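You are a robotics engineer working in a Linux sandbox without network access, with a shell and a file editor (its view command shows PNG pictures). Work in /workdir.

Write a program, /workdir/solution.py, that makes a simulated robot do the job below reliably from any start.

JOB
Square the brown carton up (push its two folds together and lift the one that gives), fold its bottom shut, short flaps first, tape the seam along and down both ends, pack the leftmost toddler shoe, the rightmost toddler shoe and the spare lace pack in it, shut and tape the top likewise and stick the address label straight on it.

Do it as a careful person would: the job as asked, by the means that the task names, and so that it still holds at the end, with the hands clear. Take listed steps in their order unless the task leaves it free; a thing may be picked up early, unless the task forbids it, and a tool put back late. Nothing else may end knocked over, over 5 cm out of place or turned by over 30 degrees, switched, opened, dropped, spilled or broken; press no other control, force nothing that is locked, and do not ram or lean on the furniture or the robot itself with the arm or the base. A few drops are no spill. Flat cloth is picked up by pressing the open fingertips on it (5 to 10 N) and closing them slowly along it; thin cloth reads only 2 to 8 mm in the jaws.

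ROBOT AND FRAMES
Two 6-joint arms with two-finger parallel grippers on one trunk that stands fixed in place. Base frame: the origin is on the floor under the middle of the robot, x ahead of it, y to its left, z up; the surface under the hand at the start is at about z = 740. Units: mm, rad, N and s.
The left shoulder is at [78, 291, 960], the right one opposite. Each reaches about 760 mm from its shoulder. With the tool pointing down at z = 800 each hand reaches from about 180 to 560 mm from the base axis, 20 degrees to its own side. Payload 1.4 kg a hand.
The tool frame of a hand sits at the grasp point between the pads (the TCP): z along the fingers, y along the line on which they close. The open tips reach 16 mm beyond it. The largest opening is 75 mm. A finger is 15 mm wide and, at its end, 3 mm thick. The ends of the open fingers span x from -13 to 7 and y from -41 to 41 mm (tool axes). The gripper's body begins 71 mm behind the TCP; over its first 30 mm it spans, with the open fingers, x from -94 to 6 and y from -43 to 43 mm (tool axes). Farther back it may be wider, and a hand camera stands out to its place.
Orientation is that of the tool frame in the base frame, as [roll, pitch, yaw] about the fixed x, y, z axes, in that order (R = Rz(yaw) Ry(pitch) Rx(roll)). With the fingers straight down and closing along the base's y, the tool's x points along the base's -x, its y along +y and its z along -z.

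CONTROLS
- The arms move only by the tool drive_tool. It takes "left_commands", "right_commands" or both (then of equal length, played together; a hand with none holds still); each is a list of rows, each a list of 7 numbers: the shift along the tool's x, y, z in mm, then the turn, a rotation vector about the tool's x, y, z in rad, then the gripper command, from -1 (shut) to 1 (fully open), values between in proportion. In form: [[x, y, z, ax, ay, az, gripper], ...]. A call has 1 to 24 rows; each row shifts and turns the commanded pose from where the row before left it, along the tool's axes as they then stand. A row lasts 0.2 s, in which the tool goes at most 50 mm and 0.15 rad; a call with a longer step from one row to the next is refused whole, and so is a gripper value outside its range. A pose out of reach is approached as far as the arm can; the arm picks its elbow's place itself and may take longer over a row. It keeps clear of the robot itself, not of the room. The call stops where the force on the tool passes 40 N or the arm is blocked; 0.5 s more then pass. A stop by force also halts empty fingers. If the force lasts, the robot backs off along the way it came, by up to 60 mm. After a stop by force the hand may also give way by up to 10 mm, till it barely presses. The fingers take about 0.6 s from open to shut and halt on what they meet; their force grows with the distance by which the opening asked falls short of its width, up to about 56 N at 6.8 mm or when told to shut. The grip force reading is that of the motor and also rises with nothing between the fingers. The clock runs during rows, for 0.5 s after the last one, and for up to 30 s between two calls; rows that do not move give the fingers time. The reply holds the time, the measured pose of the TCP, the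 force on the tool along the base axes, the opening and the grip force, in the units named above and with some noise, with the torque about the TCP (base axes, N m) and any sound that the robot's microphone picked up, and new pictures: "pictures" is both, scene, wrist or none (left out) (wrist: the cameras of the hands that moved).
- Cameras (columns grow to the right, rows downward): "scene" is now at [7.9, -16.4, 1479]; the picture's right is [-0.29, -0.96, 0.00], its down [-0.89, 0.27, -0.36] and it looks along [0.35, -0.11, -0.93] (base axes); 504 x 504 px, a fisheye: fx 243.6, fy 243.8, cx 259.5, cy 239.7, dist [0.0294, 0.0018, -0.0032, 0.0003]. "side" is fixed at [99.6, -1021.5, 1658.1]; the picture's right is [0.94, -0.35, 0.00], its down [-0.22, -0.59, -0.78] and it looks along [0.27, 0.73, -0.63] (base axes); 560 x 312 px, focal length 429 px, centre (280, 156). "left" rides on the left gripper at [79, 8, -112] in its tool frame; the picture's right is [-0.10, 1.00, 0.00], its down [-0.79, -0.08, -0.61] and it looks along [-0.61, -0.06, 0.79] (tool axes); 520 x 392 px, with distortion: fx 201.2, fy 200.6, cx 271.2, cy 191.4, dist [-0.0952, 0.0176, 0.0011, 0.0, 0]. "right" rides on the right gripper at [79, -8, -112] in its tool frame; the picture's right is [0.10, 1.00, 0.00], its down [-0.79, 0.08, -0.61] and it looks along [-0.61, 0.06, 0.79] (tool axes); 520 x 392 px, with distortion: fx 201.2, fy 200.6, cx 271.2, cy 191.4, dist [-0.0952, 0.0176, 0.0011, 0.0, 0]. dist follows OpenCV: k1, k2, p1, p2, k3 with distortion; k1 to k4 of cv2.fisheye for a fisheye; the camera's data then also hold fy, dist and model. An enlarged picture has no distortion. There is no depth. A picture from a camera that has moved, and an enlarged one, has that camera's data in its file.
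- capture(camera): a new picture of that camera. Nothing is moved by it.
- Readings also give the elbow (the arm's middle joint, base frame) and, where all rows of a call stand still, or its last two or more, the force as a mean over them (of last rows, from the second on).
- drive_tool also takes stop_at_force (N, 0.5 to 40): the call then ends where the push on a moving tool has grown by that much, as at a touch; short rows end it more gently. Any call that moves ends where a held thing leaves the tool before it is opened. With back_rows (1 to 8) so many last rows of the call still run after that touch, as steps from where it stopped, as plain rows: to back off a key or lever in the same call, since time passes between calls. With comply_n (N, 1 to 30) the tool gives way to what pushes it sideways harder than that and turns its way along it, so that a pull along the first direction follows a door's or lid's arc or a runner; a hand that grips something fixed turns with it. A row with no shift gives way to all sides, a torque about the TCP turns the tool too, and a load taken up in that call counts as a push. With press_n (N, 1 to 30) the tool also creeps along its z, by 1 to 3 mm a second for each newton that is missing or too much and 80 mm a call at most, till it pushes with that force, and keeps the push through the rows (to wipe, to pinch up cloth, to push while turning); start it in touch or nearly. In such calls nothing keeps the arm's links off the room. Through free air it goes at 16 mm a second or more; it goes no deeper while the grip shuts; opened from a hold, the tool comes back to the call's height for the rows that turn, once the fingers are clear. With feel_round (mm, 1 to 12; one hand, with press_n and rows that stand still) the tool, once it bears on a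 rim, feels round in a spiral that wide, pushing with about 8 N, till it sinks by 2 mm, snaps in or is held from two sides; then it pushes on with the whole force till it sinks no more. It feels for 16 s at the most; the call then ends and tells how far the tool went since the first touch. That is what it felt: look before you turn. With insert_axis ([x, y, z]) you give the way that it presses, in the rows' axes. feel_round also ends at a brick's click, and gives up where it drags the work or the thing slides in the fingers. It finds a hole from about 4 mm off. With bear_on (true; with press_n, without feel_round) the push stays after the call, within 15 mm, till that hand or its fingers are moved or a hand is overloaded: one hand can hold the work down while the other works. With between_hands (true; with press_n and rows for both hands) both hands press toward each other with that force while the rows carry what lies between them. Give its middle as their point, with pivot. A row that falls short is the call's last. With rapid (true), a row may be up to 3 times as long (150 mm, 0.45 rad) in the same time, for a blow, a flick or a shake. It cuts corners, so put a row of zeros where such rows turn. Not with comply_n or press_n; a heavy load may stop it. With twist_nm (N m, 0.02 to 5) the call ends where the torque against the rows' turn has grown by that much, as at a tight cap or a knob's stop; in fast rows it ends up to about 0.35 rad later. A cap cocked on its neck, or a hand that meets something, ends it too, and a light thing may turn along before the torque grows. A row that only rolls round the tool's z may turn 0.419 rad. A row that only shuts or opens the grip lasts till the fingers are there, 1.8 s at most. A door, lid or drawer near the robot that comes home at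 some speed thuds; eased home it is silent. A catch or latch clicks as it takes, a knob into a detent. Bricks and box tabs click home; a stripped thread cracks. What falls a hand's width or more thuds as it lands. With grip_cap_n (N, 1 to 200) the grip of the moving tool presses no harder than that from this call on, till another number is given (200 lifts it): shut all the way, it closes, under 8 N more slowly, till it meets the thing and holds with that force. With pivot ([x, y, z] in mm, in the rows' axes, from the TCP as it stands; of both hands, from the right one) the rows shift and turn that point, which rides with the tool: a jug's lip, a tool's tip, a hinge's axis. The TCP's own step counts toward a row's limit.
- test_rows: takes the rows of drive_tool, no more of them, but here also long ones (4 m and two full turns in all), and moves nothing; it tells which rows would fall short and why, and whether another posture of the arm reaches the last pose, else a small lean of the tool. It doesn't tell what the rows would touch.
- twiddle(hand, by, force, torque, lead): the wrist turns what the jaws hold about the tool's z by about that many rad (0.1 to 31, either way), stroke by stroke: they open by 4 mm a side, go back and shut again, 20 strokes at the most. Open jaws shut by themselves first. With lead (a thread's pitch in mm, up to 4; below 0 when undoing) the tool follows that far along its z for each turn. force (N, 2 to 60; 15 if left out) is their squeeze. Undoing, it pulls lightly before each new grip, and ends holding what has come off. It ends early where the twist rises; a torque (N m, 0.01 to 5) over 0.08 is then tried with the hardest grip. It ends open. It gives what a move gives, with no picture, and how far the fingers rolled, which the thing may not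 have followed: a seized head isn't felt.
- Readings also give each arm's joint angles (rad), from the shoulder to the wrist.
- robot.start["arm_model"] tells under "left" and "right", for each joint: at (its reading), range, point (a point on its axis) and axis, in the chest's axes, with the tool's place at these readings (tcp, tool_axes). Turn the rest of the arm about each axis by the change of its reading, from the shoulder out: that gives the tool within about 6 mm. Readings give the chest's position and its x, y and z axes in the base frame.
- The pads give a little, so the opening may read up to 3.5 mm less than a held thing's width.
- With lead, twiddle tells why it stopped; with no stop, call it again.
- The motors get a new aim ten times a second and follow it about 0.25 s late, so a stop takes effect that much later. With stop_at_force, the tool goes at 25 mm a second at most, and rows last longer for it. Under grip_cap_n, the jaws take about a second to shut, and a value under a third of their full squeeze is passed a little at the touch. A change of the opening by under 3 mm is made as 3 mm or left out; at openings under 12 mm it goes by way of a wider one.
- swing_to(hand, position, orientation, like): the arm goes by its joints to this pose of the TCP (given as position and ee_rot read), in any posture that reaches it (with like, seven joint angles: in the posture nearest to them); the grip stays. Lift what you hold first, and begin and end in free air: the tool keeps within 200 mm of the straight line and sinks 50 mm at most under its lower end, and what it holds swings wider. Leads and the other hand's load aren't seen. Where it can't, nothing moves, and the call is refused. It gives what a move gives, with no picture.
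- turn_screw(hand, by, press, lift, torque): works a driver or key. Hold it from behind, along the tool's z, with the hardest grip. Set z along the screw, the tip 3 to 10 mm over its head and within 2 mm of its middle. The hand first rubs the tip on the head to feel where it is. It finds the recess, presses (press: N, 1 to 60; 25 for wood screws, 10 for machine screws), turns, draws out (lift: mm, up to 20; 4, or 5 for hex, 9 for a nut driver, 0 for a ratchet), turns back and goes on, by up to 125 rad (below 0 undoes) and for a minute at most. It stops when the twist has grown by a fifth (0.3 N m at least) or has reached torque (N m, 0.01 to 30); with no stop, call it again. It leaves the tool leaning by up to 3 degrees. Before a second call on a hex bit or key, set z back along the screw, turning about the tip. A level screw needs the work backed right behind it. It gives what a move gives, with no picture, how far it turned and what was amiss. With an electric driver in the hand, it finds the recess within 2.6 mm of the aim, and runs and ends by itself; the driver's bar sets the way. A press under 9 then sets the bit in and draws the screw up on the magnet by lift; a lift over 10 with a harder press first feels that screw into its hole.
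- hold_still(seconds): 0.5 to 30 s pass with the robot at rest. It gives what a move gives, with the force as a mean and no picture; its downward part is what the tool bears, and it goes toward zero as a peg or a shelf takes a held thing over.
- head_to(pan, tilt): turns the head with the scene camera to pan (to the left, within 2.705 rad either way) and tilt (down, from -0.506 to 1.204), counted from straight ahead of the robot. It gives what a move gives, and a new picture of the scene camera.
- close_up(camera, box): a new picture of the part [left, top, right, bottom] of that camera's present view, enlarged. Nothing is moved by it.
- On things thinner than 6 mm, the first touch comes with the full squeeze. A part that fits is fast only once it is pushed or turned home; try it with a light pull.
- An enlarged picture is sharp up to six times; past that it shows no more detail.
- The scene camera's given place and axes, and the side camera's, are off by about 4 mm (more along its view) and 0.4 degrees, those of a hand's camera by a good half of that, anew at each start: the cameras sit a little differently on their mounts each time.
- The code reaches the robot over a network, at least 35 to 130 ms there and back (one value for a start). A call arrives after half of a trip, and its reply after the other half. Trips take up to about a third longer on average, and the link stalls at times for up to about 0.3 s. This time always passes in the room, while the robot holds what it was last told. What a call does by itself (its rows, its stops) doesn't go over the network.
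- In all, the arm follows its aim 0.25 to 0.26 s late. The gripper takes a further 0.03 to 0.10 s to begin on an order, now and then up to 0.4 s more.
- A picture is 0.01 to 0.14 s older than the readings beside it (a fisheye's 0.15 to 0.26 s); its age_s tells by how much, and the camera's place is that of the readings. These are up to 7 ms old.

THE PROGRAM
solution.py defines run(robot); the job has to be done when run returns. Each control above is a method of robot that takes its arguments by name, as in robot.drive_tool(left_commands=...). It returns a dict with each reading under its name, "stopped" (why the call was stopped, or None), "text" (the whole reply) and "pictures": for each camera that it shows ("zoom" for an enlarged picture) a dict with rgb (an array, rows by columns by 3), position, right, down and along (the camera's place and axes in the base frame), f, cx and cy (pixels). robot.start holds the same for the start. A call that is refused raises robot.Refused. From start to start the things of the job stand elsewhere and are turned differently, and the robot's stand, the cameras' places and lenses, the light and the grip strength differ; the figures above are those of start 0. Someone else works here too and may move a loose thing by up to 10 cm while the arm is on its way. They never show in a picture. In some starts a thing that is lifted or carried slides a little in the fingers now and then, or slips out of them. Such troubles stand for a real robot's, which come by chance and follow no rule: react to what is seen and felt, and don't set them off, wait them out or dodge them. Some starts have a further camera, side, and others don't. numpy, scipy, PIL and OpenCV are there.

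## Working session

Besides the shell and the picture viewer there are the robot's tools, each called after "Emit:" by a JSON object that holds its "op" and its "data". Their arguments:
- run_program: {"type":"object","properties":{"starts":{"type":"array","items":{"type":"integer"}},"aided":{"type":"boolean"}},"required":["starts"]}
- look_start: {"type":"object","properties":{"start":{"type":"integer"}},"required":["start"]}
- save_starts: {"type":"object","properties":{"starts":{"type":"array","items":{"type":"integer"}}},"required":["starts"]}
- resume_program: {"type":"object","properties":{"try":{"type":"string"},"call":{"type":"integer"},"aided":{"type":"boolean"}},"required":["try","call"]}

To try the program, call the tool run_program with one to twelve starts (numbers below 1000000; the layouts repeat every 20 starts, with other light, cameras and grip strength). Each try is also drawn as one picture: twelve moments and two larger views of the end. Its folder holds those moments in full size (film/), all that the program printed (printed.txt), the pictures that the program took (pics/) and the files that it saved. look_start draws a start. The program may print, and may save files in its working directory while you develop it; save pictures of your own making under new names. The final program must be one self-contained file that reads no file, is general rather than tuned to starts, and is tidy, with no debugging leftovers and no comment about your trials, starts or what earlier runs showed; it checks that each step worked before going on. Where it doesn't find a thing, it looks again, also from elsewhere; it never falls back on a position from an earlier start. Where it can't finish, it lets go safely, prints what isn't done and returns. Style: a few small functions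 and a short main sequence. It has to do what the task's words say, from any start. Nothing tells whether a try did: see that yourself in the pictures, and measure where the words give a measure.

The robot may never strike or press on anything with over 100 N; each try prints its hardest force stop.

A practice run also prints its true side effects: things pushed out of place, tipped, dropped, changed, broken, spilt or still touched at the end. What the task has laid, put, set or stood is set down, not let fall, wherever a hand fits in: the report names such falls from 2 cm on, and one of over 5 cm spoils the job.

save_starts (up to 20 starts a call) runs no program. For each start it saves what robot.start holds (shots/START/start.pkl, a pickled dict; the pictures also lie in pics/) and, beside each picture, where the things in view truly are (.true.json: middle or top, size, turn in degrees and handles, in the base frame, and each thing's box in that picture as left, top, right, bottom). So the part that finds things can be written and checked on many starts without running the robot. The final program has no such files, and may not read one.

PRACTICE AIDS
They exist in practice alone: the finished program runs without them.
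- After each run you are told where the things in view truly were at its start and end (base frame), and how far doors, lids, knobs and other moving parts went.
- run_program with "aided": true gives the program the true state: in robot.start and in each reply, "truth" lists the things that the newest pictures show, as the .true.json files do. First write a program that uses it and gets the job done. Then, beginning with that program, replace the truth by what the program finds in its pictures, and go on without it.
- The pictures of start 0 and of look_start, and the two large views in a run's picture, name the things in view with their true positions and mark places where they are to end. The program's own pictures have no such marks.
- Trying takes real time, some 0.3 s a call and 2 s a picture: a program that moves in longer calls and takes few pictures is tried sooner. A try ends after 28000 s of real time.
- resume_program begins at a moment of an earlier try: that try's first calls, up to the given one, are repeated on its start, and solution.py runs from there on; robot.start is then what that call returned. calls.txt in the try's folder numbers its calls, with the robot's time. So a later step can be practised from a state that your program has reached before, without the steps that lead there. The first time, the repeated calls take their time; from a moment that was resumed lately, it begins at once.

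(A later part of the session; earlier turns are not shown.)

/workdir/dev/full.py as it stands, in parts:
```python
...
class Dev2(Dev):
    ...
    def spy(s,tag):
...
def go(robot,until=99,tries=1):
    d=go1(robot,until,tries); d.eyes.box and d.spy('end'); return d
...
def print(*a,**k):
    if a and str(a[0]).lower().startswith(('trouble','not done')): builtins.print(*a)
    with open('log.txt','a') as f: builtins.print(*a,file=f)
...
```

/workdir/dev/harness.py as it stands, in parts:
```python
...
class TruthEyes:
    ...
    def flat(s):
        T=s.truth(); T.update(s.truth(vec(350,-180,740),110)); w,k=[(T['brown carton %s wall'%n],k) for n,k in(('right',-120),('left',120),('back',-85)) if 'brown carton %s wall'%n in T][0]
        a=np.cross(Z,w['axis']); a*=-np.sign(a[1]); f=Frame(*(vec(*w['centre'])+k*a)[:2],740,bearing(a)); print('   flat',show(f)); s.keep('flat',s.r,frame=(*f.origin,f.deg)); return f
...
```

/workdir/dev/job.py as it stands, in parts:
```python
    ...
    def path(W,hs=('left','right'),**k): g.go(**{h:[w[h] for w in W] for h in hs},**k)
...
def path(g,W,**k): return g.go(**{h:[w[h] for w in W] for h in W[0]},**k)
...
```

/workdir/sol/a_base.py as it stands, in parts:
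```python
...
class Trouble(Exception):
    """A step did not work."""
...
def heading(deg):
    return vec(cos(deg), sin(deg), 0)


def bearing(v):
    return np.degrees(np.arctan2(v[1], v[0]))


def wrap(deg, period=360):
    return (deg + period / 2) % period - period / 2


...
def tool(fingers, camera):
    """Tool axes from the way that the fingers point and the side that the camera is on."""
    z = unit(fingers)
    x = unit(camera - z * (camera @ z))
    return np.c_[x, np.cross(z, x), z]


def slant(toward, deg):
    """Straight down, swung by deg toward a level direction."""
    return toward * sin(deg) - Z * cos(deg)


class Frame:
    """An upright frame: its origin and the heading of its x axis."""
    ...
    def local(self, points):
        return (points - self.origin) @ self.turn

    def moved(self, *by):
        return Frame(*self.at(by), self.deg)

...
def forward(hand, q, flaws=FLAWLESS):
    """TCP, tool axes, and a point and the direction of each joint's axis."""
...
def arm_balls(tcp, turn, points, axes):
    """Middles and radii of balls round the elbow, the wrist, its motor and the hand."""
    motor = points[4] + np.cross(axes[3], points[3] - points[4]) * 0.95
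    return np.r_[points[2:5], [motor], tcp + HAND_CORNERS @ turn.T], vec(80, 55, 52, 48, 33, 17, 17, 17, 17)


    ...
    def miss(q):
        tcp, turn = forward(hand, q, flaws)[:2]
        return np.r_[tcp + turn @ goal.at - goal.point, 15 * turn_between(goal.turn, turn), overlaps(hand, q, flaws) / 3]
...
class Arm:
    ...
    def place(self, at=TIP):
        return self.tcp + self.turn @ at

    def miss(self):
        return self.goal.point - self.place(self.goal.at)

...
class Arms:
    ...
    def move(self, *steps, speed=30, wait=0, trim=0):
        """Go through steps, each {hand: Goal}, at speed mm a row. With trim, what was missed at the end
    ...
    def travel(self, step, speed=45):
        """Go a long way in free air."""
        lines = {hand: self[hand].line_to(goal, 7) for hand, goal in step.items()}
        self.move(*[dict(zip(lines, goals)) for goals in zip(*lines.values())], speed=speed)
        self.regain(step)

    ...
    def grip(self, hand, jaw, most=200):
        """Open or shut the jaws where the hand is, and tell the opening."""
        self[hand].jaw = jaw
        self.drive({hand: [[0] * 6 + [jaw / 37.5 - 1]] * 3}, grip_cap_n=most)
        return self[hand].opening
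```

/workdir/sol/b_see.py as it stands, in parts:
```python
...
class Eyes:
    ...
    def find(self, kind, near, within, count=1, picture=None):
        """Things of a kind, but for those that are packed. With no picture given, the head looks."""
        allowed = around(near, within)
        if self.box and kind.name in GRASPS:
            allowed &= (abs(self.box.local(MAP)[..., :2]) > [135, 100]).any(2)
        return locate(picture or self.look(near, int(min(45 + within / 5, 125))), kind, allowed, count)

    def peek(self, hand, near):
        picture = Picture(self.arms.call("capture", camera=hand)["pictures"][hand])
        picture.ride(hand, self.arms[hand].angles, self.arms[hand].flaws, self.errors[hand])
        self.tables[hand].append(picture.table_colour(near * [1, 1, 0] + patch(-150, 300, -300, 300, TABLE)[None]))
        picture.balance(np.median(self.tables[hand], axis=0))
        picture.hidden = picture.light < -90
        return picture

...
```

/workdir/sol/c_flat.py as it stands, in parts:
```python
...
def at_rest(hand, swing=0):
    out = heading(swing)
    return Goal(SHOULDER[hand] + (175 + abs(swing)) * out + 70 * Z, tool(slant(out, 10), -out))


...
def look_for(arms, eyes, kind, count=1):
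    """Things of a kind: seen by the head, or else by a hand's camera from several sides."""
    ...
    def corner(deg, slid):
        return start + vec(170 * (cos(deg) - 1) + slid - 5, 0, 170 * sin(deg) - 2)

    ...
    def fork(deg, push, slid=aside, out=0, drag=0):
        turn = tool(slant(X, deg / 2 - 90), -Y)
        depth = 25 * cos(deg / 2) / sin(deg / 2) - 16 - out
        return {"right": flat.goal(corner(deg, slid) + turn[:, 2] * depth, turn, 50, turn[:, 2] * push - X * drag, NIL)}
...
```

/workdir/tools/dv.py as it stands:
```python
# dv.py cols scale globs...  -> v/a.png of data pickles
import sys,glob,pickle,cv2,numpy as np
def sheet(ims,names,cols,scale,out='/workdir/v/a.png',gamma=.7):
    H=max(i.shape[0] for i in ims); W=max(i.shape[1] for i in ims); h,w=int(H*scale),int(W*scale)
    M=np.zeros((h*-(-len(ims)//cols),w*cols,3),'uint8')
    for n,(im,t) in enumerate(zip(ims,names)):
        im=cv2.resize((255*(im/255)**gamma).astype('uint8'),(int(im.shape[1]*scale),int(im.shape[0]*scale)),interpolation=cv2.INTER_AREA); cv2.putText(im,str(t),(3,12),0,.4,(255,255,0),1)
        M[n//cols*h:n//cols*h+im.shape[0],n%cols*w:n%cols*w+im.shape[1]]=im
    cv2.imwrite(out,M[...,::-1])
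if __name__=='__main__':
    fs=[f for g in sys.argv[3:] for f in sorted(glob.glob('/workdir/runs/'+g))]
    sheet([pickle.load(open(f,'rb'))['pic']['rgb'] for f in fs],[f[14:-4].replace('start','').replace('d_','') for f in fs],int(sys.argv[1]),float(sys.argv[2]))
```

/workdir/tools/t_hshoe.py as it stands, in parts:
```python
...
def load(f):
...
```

View /workdir/v/a.png

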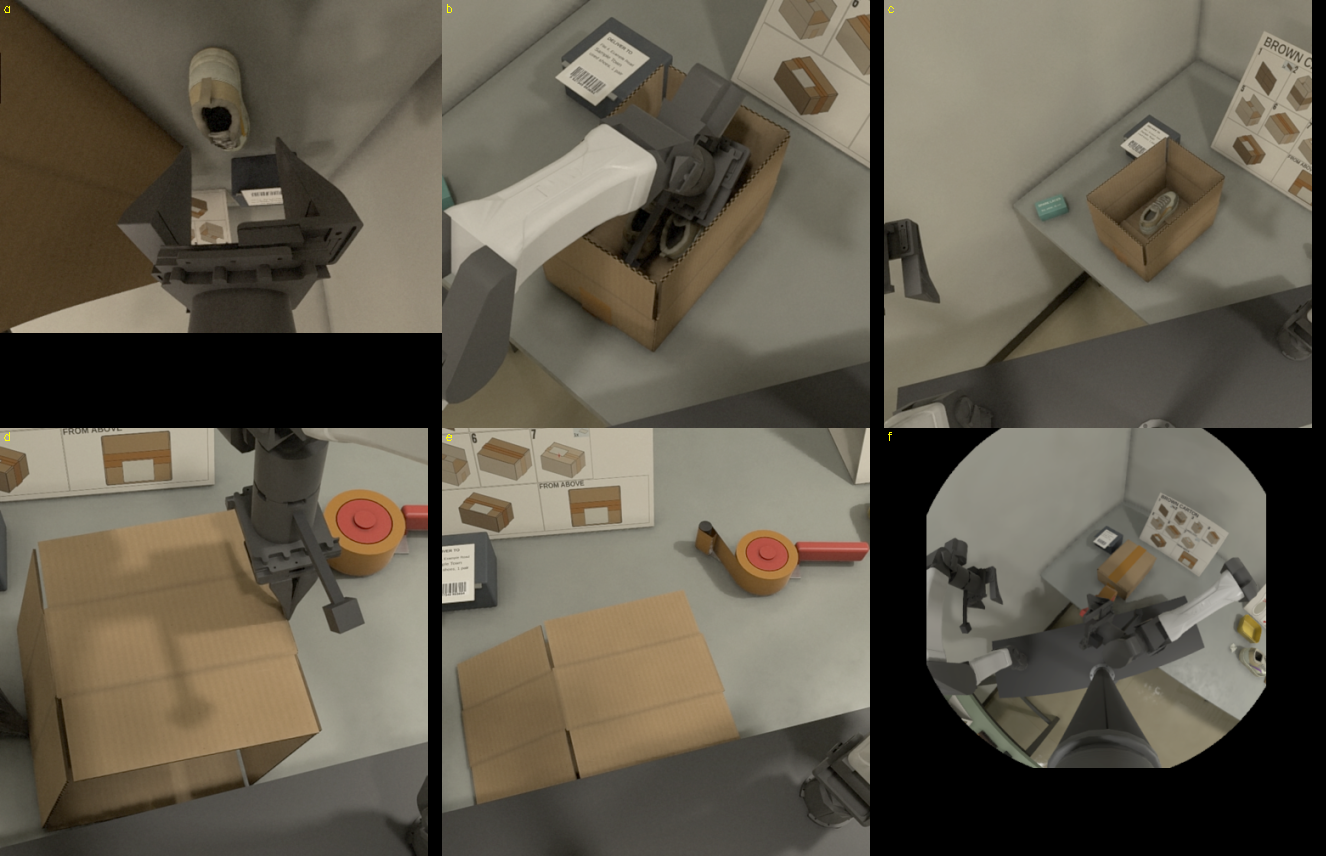

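```bash
cd /workdir; cat > /tmp/a.py <<'E'
import sys,re; sys.path.insert(0,'/workdir/dev'); sys.path.insert(0,'/workdir/tools')
from harness import *
np.set_printoptions(precision=2,suppress=True)
for f in ('110_start224/d_365_spy','105_start204/d_408_spy','105_start211/d_437_spy'):
    d=pickle.load(open('/workdir/runs/%s.pkl'%f,'rb')); F=Frame(*d['c'],wrap(bearing(d['a'])+60,180)-60)
    for t in d['truth']:
        if t['name'] in('toddler shoe','spare lace pack'): print(t['name'],F.local(vec(*t['centre'])).round(),round(wrap(t['yaw']+90-F.deg,180)),t['tilt'])
    q,fl=d['ride']['left'][:2]; A=forward('left',q,fl); print('tcp',F.local(A[0]).round(),'z',A[1][:,2]@F.turn,'y',A[1][:,1]@F.turn,F.local(arm_balls(*A)[0]).round().tolist())
E
python /tmp/a.py; grep -h "in box" runs/10[45]*/log.txt runs/110*/log.txt | grep -v -E "\-3[89], 0\)" | cut -c11-70 | paste - - ; sed -n '/== 13/,/== 14/p' runs/110_start234/log.txt;  sed -n '/== 13/,/== 14/p' runs/110_start231/log.txt; grep -B4 -A4 "isn't\|aren't\|Trouble: stop" runs/110_start2{29,26,22}/log.txt | cut -c15-140 | grep -v "#"
```

```text
toddler shoe [ 38.  30. -14.] 9 4
toddler shoe [ 48. -17.  14.] 7 34
spare lace pack [-144.  299.  -39.] 63 0
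tcp [ 43. -31.  15.] z [ 0.6   0.04 -0.8 ] y [-0.08  1.   -0.01] [[-318.0, -31.0, 234.0], [-66.0, -36.0, 233.0], [-22.0, -35.0, 174.0], [34.0, -38.0, 217.0], [-88.0, -42.0, 58.0], [66.0, -67.0, 138.0], [60.0, 11.0, 138.0], [-7.0, -74.0, 83.0], [-13.0, 4.0, 82.0]]
toddler shoe [ 33.  33. -14.] 1 4
toddler shoe [ 49. -29. -13.] 3 0
spare lace pack [79. 18. 27.] -87 21
tcp [75.  2. 47.] z [ 0.77 -0.   -0.64] y [-0.01  1.   -0.02] [[-334.0, 10.0, 221.0], [-82.0, 3.0, 234.0], [-25.0, 4.0, 187.0], [20.0, 0.0, 241.0], [-63.0, 1.0, 59.0], [67.0, -35.0, 172.0], [66.0, 43.0, 171.0], [8.0, -37.0, 101.0], [7.0, 41.0, 100.0]]
toddler shoe [ 45.  34. -15.] 2 1
toddler shoe [ 49. -29. -14.] 5 0
spare lace pack [79.  6. 31.] -88 21
tcp [82.  1. 42.] z [ 0.71 -0.03 -0.7 ] y [ 0.    1.   -0.04] [[-309.0, 34.0, 239.0], [-58.0, 10.0, 242.0], [-6.0, 7.0, 190.0], [44.0, 1.0, 240.0], [-55.0, 2.0, 66.0], [84.0, -33.0, 168.0], [84.0, 45.0, 165.0], [19.0, -35.0, 102.0], [19.0, 42.0, 100.0]]
 [(47, 33, -13, 0), (49, -34, -13, 0)]	 [(47, 34, -13, 0), (48, -35, -13, 0), (80, 1, 7, 19)]
 [(48, 32, -13, 0), (50, -32, -13, 0), (79, 7, 2, 36)]	 [(47, 33, -15, 1), (-27, 176, -23, 0), (-119, 326, -40, 0)]
 [(46, 34, -15, 1), (50, -29, -14, 1), (-123, 330, -40, 0)]	 [(47, 33, -15, 1), (49, -28, -14, 2), (79, 9, 6, 21)]
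 [(47, 33, -13, 0), (49, -32, -13, 0), (77, 6, 1, 40)]	 [(46, 26, -13, 0), (47, -35, -13, 1), (78, 5, 5, 45)]
 [(46, 32, -13, 0), (50, -27, -13, 0), (80, 12, 8, 21)]	 [(43, 34, -13, 0), (47, -30, -13, 0), (80, 4, 8, 20)]
 [(47, 33, -14, 0), (46, -30, -14, 0), (80, 8, 6, 23)]	 [(45, 33, -13, 1), (44, -34, -13, 0), (80, 4, 6, 22)]
 [(47, 33, -14, 0), (51, -32, -14, 0), (78, 7, 0, 38)]	 [(47, 32, -13, 0), (49, -30, -13, 0), (79, 7, 7, 22)]
 [(44, 33, -13, 0), (48, -30, -13, 0), (78, 9, 2, 34)]	 [(46, 32, -13, 0), (50, -31, -13, 0), (80, 9, 5, 26)]
 [(47, 34, -13, 0), (49, -33, -13, 1), (80, 1, 7, 19)]	 [(42, 31, -13, 0), (50, -26, -13, 0), (80, 6, 9, 22)]
 [(43, 31, -13, 0), (49, -34, -13, 0), (80, 3, 7, 20)]	 [(48, 33, -14, 0), (48, -31, -14, 0), (79, 8, 3, 35)]
 [(45, 31, -13, 0), (50, -30, -13, 0), (80, 3, 10, 21)]	 [(49, 45, -13, 0), (50, -28, -13, 0), (74, 6, -5, 46)]
 [(47, 34, -13, 0), (49, -29, -13, 0), (78, 9, 2, 36)]	 [(44, 33, -14, 0), (49, -33, -14, 0), (78, 6, 0, 34)]
 [(48, 32, -13, 0), (50, -30, -13, 0), (77, 6, 3, 38)]	
== 13pack: call 366 t700
   box (418,-68,792,-42) th89 rb90
   l lace pack err [12. -7.  1.] 
   table at 0
# pack 32.0 44.2 [-10.3   9.5 -22.4]
    in box [(48, 32, -13, 0), (50, -30, -13, 0), (77, 6, 3, 38)]
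== 14pack: call 389 t746
== 13pack: call 376 t718
   box (365,-184,792,-50) th88 
   l lace pack err [ 4. -2. -1.] 
   table at -2
Trouble: the left hand missed the lace pack
    > (365,-184,792,-50) th88 bb90 lb90 rb90
   l lace pack err [-8.  0. -1.] 
   table at -3
# pack 32.0 43.9 [ -4.    4.6 -17.2]
    in box [(47, 34, -13, 0), (49, -29, -13, 0), (78, 9, 2, 36)]
== 14pack: call 422 t816
229/log.txt-   box (360,-163,792,-54) th88 
229/log.txt-== 11turn_on_bottom: call 323 t606
229/log.txt-   l shoe err [ 2. -2. -5.] 
229/log.txt-   l shoe err [-47.   7.   1.] 
229/log.txt:Trouble: the shoe isn't where it was
229/log.txt-    > (360,-163,792,-54) th88 bb90
229/log.txt-   l shoe err [-30.  -1.  -5.] 
229/log.txt-    in box [(51, 38, 22, 45), (36, 219, -21, 0), (-112, 300, -38, 0)]

226/log.txt-== 1calibrate: call 32 t38
226/log.txt-   right -0.3 0.4 0.4 -5.3 0.9 -0.5 -29.0 1.6 4.1 0.2 -1.2 0.95
226/log.txt-== 2calibrate: call 50 t69
226/log.txt-   ! 72 stopped in row 5 (left hand): the force on the tool passed its limit at 42 N (the readings are from after 
226/log.txt:Trouble: stopped in row 5 (left hand): the force on the tool passed its limit at 42 N (the readings are from after
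226/log.txt-   span 16.5 -23.471960199857335
226/log.txt-   box (316,-209,828,-91) th87 
226/log.txt-== 3square_up: call 105 t197
226/log.txt-   box (385,-223,876,-55) th76 

226/log.txt-== 8roll_flap: call 215 t407
226/log.txt-   box (398,-244,876,-54) th88 bb45 fb46 lb96 rb92
226/log.txt-   r tape gun err [-11.   5.  -1.]  q1.00/0.57
226/log.txt:Trouble: the tape gun isn't where it was
226/log.txt-    > (398,-244,876,-54) th88 fb46 rb92
226/log.txt-   z tape gun err [112. -21. -65.]  q0.29/0.00
226/log.txt-   z tape gun err [107. -18. -58.]  q0.29/0.00
226/log.txt-   r tape gun err [-8.  1.  0.] 

222/log.txt-   left 0.2 0.2 0.3 2.4 1.3 2.7 -0.1 -3.5 0.1 0.8 -1.6 0.94
222/log.txt-== 1calibrate: call 29 t35
222/log.txt-   right -0.3 0.0 1.2 3.7 -0.3 -3.5 12.1 -2.1 -9.0 0.9 -1.9 0.87
222/log.txt-== 2calibrate: call 47 t66
222/log.txt:Trouble: the fingertips aren't at the folds
222/log.txt-   span 16.5 -22.55081244609522
222/log.txt-   box (305,-233,829,-91) th89 
222/log.txt-== 3square_up: call 116 t241
222/log.txt-   box (374,-248,876,-58) th76 bb-8

222/log.txt-   box (389,-256,876,-57) th88 bb90 fb90 lb97 rb92
222/log.txt-   roller off -7 err 103 m0.20
222/log.txt:Trouble: the tape gun isn't in the hand as it should be
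222/log.txt-    > (390,-256,876,-57) th88 bb90 fb90 lb97 rb92
222/log.txt-   box (365,-226,876,-63) th88 bb53 fb53 lb97 rb92
222/log.txt-   z tape gun err [ 7. -0. -0.]  q0.58/0.00

222/log.txt-    in box [(47, 33, -14, 0), (-71, 201, -22, 0), (-231, 227, -39, 0)]
222/log.txt-== 12pack: call 428 t816
222/log.txt-   box (338,-211,793,-59) th88 fb90 lb90
222/log.txt-   l shoe err [-4. 11. 17.] 
222/log.txt:Trouble: the shoe isn't where it was
222/log.txt-    > (338,-211,793,-59) th88 bb90 rb90
222/log.txt-   l shoe err [-1. -2.  1.] 
222/log.txt-    in box [(47, 32, -14, 0), (48, -31, -14, 0), (-236, 231, -39, 0)]
```

```bash
cd /workdir; sed -n 66,73p runs/110_start226/calls.txt | tr '\n' ';'; ls runs/110_start226/d_0[5-9]* | sed 's/.*d_//' | tr '\n' ' '; tools/e <<'E'
sub(A,"""    arm, (read, turn) = forward(hand, q, flaws), forward(hand, q)[:2]
    links = np.r_[np.linspace(*arm[2][2:4], 5), arm[2][4:5]]
""","""    arm, (read, turn, joints, _) = forward(hand, q, flaws), forward(hand, q)
    links = np.r_[np.linspace(*joints[2:4], 5), joints[4:5], np.linspace(*arm[2][2:4], 5), arm[2][4:5]]
""")
sub(P,"""    arms.left.load, arms.left.source = (NIL, 0), None
    arms.grip("left", arms.left.opening + 14)
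""","""    arms.left.load, arms.left.source = (NIL, 0), None
    width = arms.grip("left", 0, 2)       # held loosely, it settles
    log("settled", width, arms.left.miss())
    spy("packed")
    arms.grip("left", width + 13)
""")
sub(H,"SHOE, 45, 36","SHOE, 43, 39")
sub(H,"SHOE, 45, -36","SHOE, 43, -44")
sub(B,"""        place[2] = TABLE + np.clip((place[2] - TABLE) / 2, 0, 8 * (hand == "left"))
""","""        place[2] = TABLE + np.clip((place[2] - TABLE) / 2, 0, 8 * (hand == "left"))
""")
sub(T,"""    places[0] = thing
    return thing
""","""    along = places[0].local(thing.origin)[0] * (kind is SHOE)       # seen end on, this is unsure
    places[0] = thing.moved(np.clip(along * 0.6, -9, 9) - along, 0, 0)
    return places[0]
""")
sub(C,"vec(slid, 0, 6) if slid","vec(slid, 0, 14) if slid")
sub(C,"""    eyes.box = flat.moved(last - 85, 0, ON_SIDE - TABLE)
""","")
sub(C,"""    arms.move(fork(125, 3), fork(135, 3), fork(143, 3), speed=8, wait=10)
""","""    eyes.box = flat.moved(last - 85, 0, ON_SIDE - TABLE)
    arms.move(fork(125, 3), fork(135, 3), fork(143, 3), speed=8, wait=10)
""")
fn(C,"at_rest",'''def at_rest(hand, swing=0, reach=0):
    out = heading(swing)
    return Goal(SHOULDER[hand] + np.clip(reach, 175 + abs(swing), 470) * out + (20 if reach else 70) * Z, tool(slant(out, 10), -out))
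''')
fn(C,"look_for",'''def look_for(arms, eyes, kind, count=1):
    """Things of a kind: seen by the head, or else by a hand's camera from several sides."""
    hand, known = "right" if kind is GUN else "left", eyes.places.get(kind.name)
    middle, within = (vec(280, -480, TABLE), 380) if kind is GUN else (vec(450, -20, TABLE), 500)
    views = [at_rest(hand, swing) for swing in ((-65, -30, 0, -90) if kind is GUN else (-30, 30, 0))]
    if known and eyes.box:
        middle, within, way = known[0].origin, 80 + 70 * count + 40 * eyes.failures, known[0].origin - SHOULDER[hand]
        views.insert(0, at_rest(hand, bearing(way), np.hypot(*way[:2]) - 70))
    found = [] if eyes.box else eyes.find(kind, middle, within, count)
    for view in views:
        if len(found) == count:
            break
        arms.travel({hand: view._replace(jaw=75)})
        found = eyes.find(kind, middle, within, count, eyes.peek(hand, view.point))
        if len(found) < count or not eyes.box:
            found = max(eyes.find(kind, middle, within, count), found, key=len)
    if len(found) < count:
        raise Trouble(f"the {kind.name} can't be found")
    rightmost = (known or sorted(found, key=lambda thing: -thing.origin[1]))[-1]
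    eyes.places[kind.name] = sorted(found, key=lambda thing: -np.linalg.norm(thing.origin - rightmost.origin))
    return eyes.places[kind.name][0]
''')
sub(B,"""            allowed &= (abs(self.box.local(MAP)[..., :2]) > [135, 100]).any(2)
""","""            allowed &= (abs(self.box.local(MAP)[..., :2]) > [135, 100]).any(2) & (self.corner.local(MAP)[..., 0] > 0)
""")
E
cat > solution.py <<'E'
import sys,os; sys.path.insert(0,'/workdir/dev')
from full import *
def run(robot):
    d=go(robot,until=2); e=d.eyes; e.box=Frame(200,-250,ON_BOTTOM,-50); e.failures=1
    for kind,n in((SHOE,2),(PACK,1),(LABEL,1),(GUN,1)):
        try: look_for(d.arms,e,kind,n)
        except Trouble as t: print('trouble',t)
E
```

```text
66 102.0 s drive_tool;67 104.3 s drive_tool;68 106.1 s drive_tool;69 109.7 s drive_tool;70 109.8 s close_up;71 113.4 s drive_tool;72 115.2 s drive_tool;73 117.2 s drive_tool;050_flatcarton.pkl 051_flatcarton.pkl 061_flatcarton.pkl 070_flatcarton.pkl 085_flatcarton.pkl lint done
```

Emit:
{"op": "run_program", "data": {"starts": [244,252,253,254], "aided": true}}

```text
start 244: the program ran to its end; ended at 77 s after 58 calls; force stops 0; side effects: none; picture: runs/111_start244/film.png
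truly, at the start (base frame, mm): toddler shoe middle [625.0, 13.0, 771.0], turned -142.0 degrees; brown carton inside top [355.0, -106.0, 828.0], turned -145.0 degrees; toddler shoe middle [551.0, -38.0, 771.0], turned -148.0 degrees; spare lace pack middle [563.0, 138.0, 754.0], turned -80.0 degrees; address label middle [675.0, -147.0, 815.0], turned -145.0 degrees; brown carton back wall middle [241.0, -239.0, 752.0], turned to 178.0 degrees (shut 90.0, open 0.0); brown carton back bottom flap middle [187.0, -162.0, 752.0], turned to 0.0 degrees (shut 90.0, open 0.0); brown carton front bottom flap middle [327.0, -66.0, 742.0], turned to 0.0 degrees (shut 90.0, open 0.0); brown carton left wall middle [409.0, -123.0, 749.0], turned to 2.0 degrees (shut 90.0, open 0.0); brown carton left bottom flap middle [359.0, -49.0, 749.0], turned to 0.0 degrees (shut 90.0, open 0.0); brown carton back top flap middle [294.0, -317.0, 752.0], turned to 0.0 degrees (shut 90.0, open 0.0); brown carton front top flap middle [434.0, -220.0, 742.0], turned to 0.0 degrees (shut 90.0, open 0.0); brown carton left top flap middle [460.0, -197.0, 749.0], turned to 0.0 degrees (shut 90.0, open 0.0); label feeder middle [689.0, -168.0, 777.0], turned -145.0 degrees
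truly, at the end (base frame, mm): toddler shoe middle [625.0, 13.0, 771.0], turned -142.0 degrees; brown carton inside top [355.0, -106.0, 828.0], turned -145.0 degrees; toddler shoe middle [551.0, -38.0, 771.0], turned -148.0 degrees; spare lace pack middle [563.0, 138.0, 754.0], turned -80.0 degrees; address label middle [675.0, -147.0, 815.0], turned -145.0 degrees; red tape gun middle [107.0, -543.0, 769.0], turned 35.0 degrees; brown carton left bottom flap middle [359.0, -49.0, 749.0], turned to 0.0 degrees (shut 90.0, open 0.0); brown carton left wall middle [409.0, -123.0, 749.0], turned to 2.0 degrees (shut 90.0, open 0.0); brown carton front bottom flap middle [327.0, -66.0, 742.0], turned to 0.0 degrees (shut 90.0, open 0.0); brown carton left top flap middle [460.0, -197.0, 749.0], turned to 0.0 degrees (shut 90.0, open 0.0); brown carton front top flap middle [434.0, -220.0, 742.0], turned to 0.0 degrees (shut 90.0, open 0.0); shoe wipe middle [-105.0, -617.0, 747.0], its own corners [[-107.0, -607.0, 749.0], [-111.0, -618.0, 744.0], [-103.0, -629.0, 746.0], [-99.0, -622.0, 741.0]], 49% lying open; brown carton right top flap middle [263.0, -333.0, 745.0], turned to -0.0 degrees (shut 90.0, open 0.0); brown carton back top flap middle [294.0, -317.0, 752.0], turned to 0.0 degrees (shut 90.0, open 0.0); label feeder middle [689.0, -168.0, 777.0], turned -145.0 degrees; yellow tub middle [-69.0, -777.0, 767.0], turned -55.0 degrees
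truly, parts that move: brown carton back wall turns from 90 (shut) to 0 (open) degrees: 178 at the start, 178 to 178 on the way, 178 at the end; brown carton back bottom flap turns from 90 (shut) to 0 (open) degrees: 0 at the start, 0 to 0 on the way, 0 at the end; brown carton front bottom flap turns from 90 (shut) to 0 (open) degrees: 0 at the start, 0 to 0 on the way, 0 at the end; brown carton left wall turns from 90 (shut) to 0 (open) degrees: 2 at the start, 2 to 2 on the way, 2 at the end; brown carton left bottom flap turns from 90 (shut) to 0 (open) degrees: 0 at the start, 0 to 0 on the way, 0 at the end; brown carton back top flap turns from 90 (shut) to 0 (open) degrees: 0 at the start, 0 to 0 on the way, 0 at the end; brown carton front top flap turns from 90 (shut) to 0 (open) degrees: 0 at the start, 0 to 0 on the way, 0 at the end; brown carton left top flap turns from 90 (shut) to 0 (open) degrees: 0 at the start, 0 to 0 on the way, 0 at the end

start 252: the program ran to its end; ended at 78 s after 58 calls; force stops 0; side effects: none; picture: runs/111_start252/film.png
truly, at the start (base frame, mm): toddler shoe middle [754.0, 61.0, 771.0], turned -154.0 degrees; brown carton inside top [477.0, -117.0, 828.0], turned -149.0 degrees; toddler shoe middle [647.0, -16.0, 771.0], turned -147.0 degrees; spare lace pack middle [623.0, 146.0, 754.0], turned -81.0 degrees; address label middle [765.0, -127.0, 815.0], turned -135.0 degrees; brown carton back bottom flap middle [306.0, -163.0, 752.0], turned to 0.0 degrees (shut 90.0, open 0.0); brown carton back wall middle [354.0, -243.0, 752.0], turned to 178.0 degrees (shut 90.0, open 0.0); brown carton right bottom flap middle [278.0, -184.0, 745.0], turned to -0.0 degrees (shut 90.0, open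 0.0); brown carton back top flap middle [403.0, -324.0, 752.0], turned to 0.0 degrees (shut 90.0, open 0.0); brown carton front bottom flap middle [451.0, -75.0, 742.0], turned to 0.0 degrees (shut 90.0, open 0.0); brown carton left bottom flap middle [483.0, -60.0, 749.0], turned to 0.0 degrees (shut 90.0, open 0.0); brown carton left wall middle [530.0, -137.0, 749.0], turned to 2.0 degrees (shut 90.0, open 0.0); brown carton front top flap middle [548.0, -236.0, 742.0], turned to 0.0 degrees (shut 90.0, open 0.0); brown carton left top flap middle [576.0, -214.0, 749.0], turned to 0.0 degrees (shut 90.0, open 0.0); red tape gun middle [231.0, -458.0, 769.0], turned 11.0 degrees; carton leaflet middle [622.0, -501.0, 873.0], turned -150.0 degrees
truly, at the end (base frame, mm): toddler shoe middle [754.0, 61.0, 771.0], turned -154.0 degrees; brown carton inside top [477.0, -117.0, 828.0], turned -149.0 degrees; toddler shoe middle [647.0, -16.0, 771.0], turned -147.0 degrees; spare lace pack middle [623.0, 146.0, 754.0], turned -81.0 degrees; address label middle [765.0, -127.0, 815.0], turned -135.0 degrees; red tape gun middle [231.0, -458.0, 769.0], turned 11.0 degrees; brown carton left bottom flap middle [483.0, -60.0, 749.0], turned to 0.0 degrees (shut 90.0, open 0.0); brown carton front bottom flap middle [451.0, -75.0, 742.0], turned to 0.0 degrees (shut 90.0, open 0.0); brown carton right top flap middle [371.0, -338.0, 745.0], turned to -0.0 degrees (shut 90.0, open 0.0); brown carton right wall middle [324.0, -261.0, 745.0], turned to 2.0 degrees (shut 90.0, open 0.0); brown carton back top flap middle [403.0, -324.0, 752.0], turned to 0.0 degrees (shut 90.0, open 0.0); brown carton left wall middle [530.0, -137.0, 749.0], turned to 2.0 degrees (shut 90.0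, open 0.0); brown carton back wall middle [354.0, -243.0, 752.0], turned to 178.0 degrees (shut 90.0, open 0.0); brown carton right bottom flap middle [278.0, -184.0, 745.0], turned to -0.0 degrees (shut 90.0, open 0.0); brown carton back bottom flap middle [306.0, -163.0, 752.0], turned to 0.0 degrees (shut 90.0, open 0.0); brown carton left top flap middle [576.0, -214.0, 749.0], turned to 0.0 degrees (shut 90.0, open 0.0)
truly, parts that move: brown carton back bottom flap turns from 90 (shut) to 0 (open) degrees: 0 at the start, 0 to 0 on the way, 0 at the end; brown carton back wall turns from 90 (shut) to 0 (open) degrees: 178 at the start, 178 to 178 on the way, 178 at the end; brown carton right bottom flap turns from 90 (shut) to 0 (open) degrees: -0 at the start, -0 to -0 on the way, -0 at the end; brown carton back top flap turns from 90 (shut) to 0 (open) degrees: 0 at the start, 0 to 0 on the way, 0 at the end; brown carton front bottom flap turns from 90 (shut) to 0 (open) degrees: 0 at the start, 0 to 0 on the way, 0 at the end; brown carton left bottom flap turns from 90 (shut) to 0 (open) degrees: 0 at the start, 0 to 0 on the way, 0 at the end; brown carton left wall turns from 90 (shut) to 0 (open) degrees: 2 at the start, 2 to 2 on the way, 2 at the end; brown carton front top flap turns from 90 (shut) to 0 (open) degrees: 0 at the start, 0 to 0 on the way, 0 at the end

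start 253: the program ran to its end; ended at 73 s after 55 calls; force stops 0; side effects: none; picture: runs/111_start253/film.png
truly, at the start (base frame, mm): brown carton middle [396.0, 23.0, 742.0], turned -75.0 degrees; toddler shoe middle [363.0, 347.0, 771.0], turned -113.0 degrees; brown carton inside top [353.0, 11.0, 828.0], turned -75.0 degrees; toddler shoe middle [344.0, 223.0, 771.0], turned -93.0 degrees; spare lace pack middle [221.0, 252.0, 754.0], turned 59.0 degrees; address label middle [562.0, 134.0, 815.0], turned -97.0 degrees; brown carton left bottom flap middle [300.0, 33.0, 749.0], turned to 0.0 degrees (shut 90.0, open 0.0); brown carton front bottom flap middle [305.0, -2.0, 742.0], turned to 0.0 degrees (shut 90.0, open 0.0); brown carton left wall middle [387.0, 57.0, 749.0], turned to 2.0 degrees (shut 90.0, open 0.0); brown carton back bottom flap middle [349.0, -166.0, 752.0], turned to 0.0 degrees (shut 90.0, open 0.0); brown carton right bottom flap middle [362.0, -199.0, 745.0], turned to -0.0 degrees (shut 90.0, open 0.0); brown carton back wall middle [440.0, -142.0, 752.0], turned to 178.0 degrees (shut 90.0, open 0.0); brown carton left top flap middle [474.0, 80.0, 749.0], turned to 0.0 degrees (shut 90.0, open 0.0); brown carton right wall middle [449.0, -176.0, 745.0], turned to 2.0 degrees (shut 90.0, open 0.0); brown carton front top flap middle [487.0, 47.0, 742.0], turned to 0.0 degrees (shut 90.0, open 0.0); brown carton back top flap middle [530.0, -118.0, 752.0], turned to 0.0 degrees (shut 90.0, open 0.0)
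truly, at the end (base frame, mm): brown carton middle [396.0, 23.0, 742.0], turned -75.0 degrees; toddler shoe middle [363.0, 347.0, 771.0], turned -113.0 degrees; brown carton inside top [353.0, 11.0, 828.0], turned -75.0 degrees; toddler shoe middle [344.0, 223.0, 771.0], turned -93.0 degrees; spare lace pack middle [221.0, 252.0, 754.0], turned 59.0 degrees; address label middle [562.0, 134.0, 815.0], turned -97.0 degrees; label feeder middle [588.0, 131.0, 777.0], turned -97.0 degrees; red tape gun middle [488.0, -441.0, 769.0], turned 75.0 degrees; brown carton left top flap middle [474.0, 80.0, 749.0], turned to 0.0 degrees (shut 90.0, open 0.0); brown carton front top flap middle [487.0, 47.0, 742.0], turned to 0.0 degrees (shut 90.0, open 0.0); brown carton left wall middle [387.0, 57.0, 749.0], turned to 2.0 degrees (shut 90.0, open 0.0); brown carton left bottom flap middle [300.0, 33.0, 749.0], turned to 0.0 degrees (shut 90.0, open 0.0); brown carton right bottom flap middle [362.0, -199.0, 745.0], turned to -0.0 degrees (shut 90.0, open 0.0); brown carton right wall middle [449.0, -176.0, 745.0], turned to 2.0 degrees (shut 90.0, open 0.0); brown carton front bottom flap middle [305.0, -2.0, 742.0], turned to 0.0 degrees (shut 90.0, open 0.0); brown carton back bottom flap middle [349.0, -166.0, 752.0], turned to 0.0 degrees (shut 90.0, open 0.0)
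truly, parts that move: brown carton left bottom flap turns from 90 (shut) to 0 (open) degrees: 0 at the start, 0 to 0 on the way, 0 at the end; brown carton front bottom flap turns from 90 (shut) to 0 (open) degrees: 0 at the start, 0 to 0 on the way, 0 at the end; brown carton left wall turns from 90 (shut) to 0 (open) degrees: 2 at the start, 2 to 2 on the way, 2 at the end; brown carton back bottom flap turns from 90 (shut) to 0 (open) degrees: 0 at the start, 0 to 0 on the way, 0 at the end; brown carton right bottom flap turns from 90 (shut) to 0 (open) degrees: -0 at the start, -0 to -0 on the way, -0 at the end; brown carton back wall turns from 90 (shut) to 0 (open) degrees: 178 at the start, 178 to 178 on the way, 178 at the end; brown carton left top flap turns from 90 (shut) to 0 (open) degrees: 0 at the start, 0 to 0 on the way, 0 at the end; brown carton right wall turns from 90 (shut) to 0 (open) degrees: 2 at the start, 2 to 2 on the way, 2 at the end

start 254: the program ran to its end; ended at 73 s after 55 calls; force stops 0; side effects: none; picture: runs/111_start254/film.png
truly, at the start (base frame, mm): brown carton middle [395.0, -25.0, 742.0], turned -96.0 degrees; toddler shoe middle [419.0, 314.0, 771.0], turned -83.0 degrees; brown carton inside top [351.0, -20.0, 828.0], turned -96.0 degrees; toddler shoe middle [484.0, 159.0, 771.0], turned -104.0 degrees; spare lace pack middle [309.0, 202.0, 754.0], turned -87.0 degrees; address label middle [638.0, 111.0, 815.0], turned -89.0 degrees; brown carton front bottom flap middle [302.0, -15.0, 742.0], turned to 0.0 degrees (shut 90.0, open 0.0); brown carton left bottom flap middle [309.0, 19.0, 749.0], turned to 0.0 degrees (shut 90.0, open 0.0); brown carton left wall middle [399.0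, 10.0, 749.0], turned to 2.0 degrees (shut 90.0, open 0.0); brown carton back bottom flap middle [284.0, -184.0, 752.0], turned to 0.0 degrees (shut 90.0, open 0.0); brown carton back wall middle [377.0, -194.0, 752.0], turned to 178.0 degrees (shut 90.0, open 0.0); brown carton left top flap middle [488.0, 0.0, 749.0], turned to 0.0 degrees (shut 90.0, open 0.0); brown carton front top flap middle [488.0, -35.0, 742.0], turned to 0.0 degrees (shut 90.0, open 0.0); brown carton back top flap middle [470.0, -204.0, 752.0], turned to 0.0 degrees (shut 90.0, open 0.0); label feeder middle [664.0, 112.0, 777.0], turned -89.0 degrees
truly, at the end (base frame, mm): brown carton middle [395.0, -25.0, 742.0], turned -96.0 degrees; toddler shoe middle [419.0, 314.0, 771.0], turned -83.0 degrees; brown carton inside top [351.0, -20.0, 828.0], turned -96.0 degrees; toddler shoe middle [484.0, 159.0, 771.0], turned -104.0 degrees; spare lace pack middle [309.0, 202.0, 754.0], turned -87.0 degrees; address label middle [638.0, 111.0, 815.0], turned -89.0 degrees; red tape gun middle [483.0, -478.0, 769.0], turned 83.0 degrees; label feeder middle [664.0, 112.0, 777.0], turned -89.0 degrees; brown carton left top flap middle [488.0, 0.0, 749.0], turned to 0.0 degrees (shut 90.0, open 0.0); brown carton left wall middle [399.0, 10.0, 749.0], turned to 2.0 degrees (shut 90.0, open 0.0); brown carton front top flap middle [488.0, -35.0, 742.0], turned to 0.0 degrees (shut 90.0, open 0.0); brown carton right top flap middle [463.0, -238.0, 745.0], turned to -0.0 degrees (shut 90.0, open 0.0); brown carton right wall middle [373.0, -229.0, 745.0], turned to 2.0 degrees (shut 90.0, open 0.0); brown carton left bottom flap middle [309.0, 19.0, 749.0], turned to 0.0 degrees (shut 90.0,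 open 0.0); brown carton back top flap middle [470.0, -204.0, 752.0], turned to 0.0 degrees (shut 90.0, open 0.0); brown carton back wall middle [377.0, -194.0, 752.0], turned to 178.0 degrees (shut 90.0, open 0.0)
truly, parts that move: brown carton front bottom flap turns from 90 (shut) to 0 (open) degrees: 0 at the start, 0 to 0 on the way, 0 at the end; brown carton left bottom flap turns from 90 (shut) to 0 (open) degrees: 0 at the start, 0 to 0 on the way, 0 at the end; brown carton left wall turns from 90 (shut) to 0 (open) degrees: 2 at the start, 2 to 2 on the way, 2 at the end; brown carton back bottom flap turns from 90 (shut) to 0 (open) degrees: 0 at the start, 0 to 0 on the way, 0 at the end; brown carton back wall turns from 90 (shut) to 0 (open) degrees: 178 at the start, 178 to 178 on the way, 178 at the end; brown carton left top flap turns from 90 (shut) to 0 (open) degrees: 0 at the start, 0 to 0 on the way, 0 at the end; brown carton front top flap turns from 90 (shut) to 0 (open) degrees: 0 at the start, 0 to 0 on the way, 0 at the end; brown carton back top flap turns from 90 (shut) to 0 (open) degrees: 0 at the start, 0 to 0 on the way, 0 at the end
```

```bash
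cd /workdir; for r in runs/111*; do sed -n '/== 2cal/,$p' $r/log.txt | cut -c1-150; done; python tools/dv.py 6 0.5 '111*/d_05*shoe*' '111*/d_05*lace*' '111*/d_0[56]*label*' '111*/d_0[56]*gun*'
```

```text
== 2calibrate: call 50 t66
   l shoe err [  5. -10.  -2.] 
   l shoe err [ 6. -5. -9.] 
   l lace pack err [ 5.  2. -0.] 
   l label err [20. -8. -2.]  q1.27/0.60
   r tape gun err [-6. -0. -1.] 
== 2calibrate: call 50 t67
   l shoe err [ 8.  5. -9.] 
   l shoe err [ 8. 11. -4.] 
   l lace pack err [-1.  8.  2.] 
   l label err [12.  4. -0.]  q1.29/0.57
   r tape gun err [ 4. -3. -1.] 
== 2calibrate: call 47 t63
   l shoe err [ 9. -3.  4.] 
   l shoe err [ 7.  5. -2.] 
   l lace pack err [-0. -7.  0.] 
   l label err [ 7. -4.  1.] 
   r tape gun err [ 5. -3.  0.] 
== 2calibrate: call 47 t63
   l shoe err [ 1. -2.  2.] 
   l shoe err [ 3. -3.  6.] 
   l lace pack err [ 9.  5. -1.] 
   l label err [14. -5.  0.] 
   r tape gun err [-0. -3. -0.] 
```

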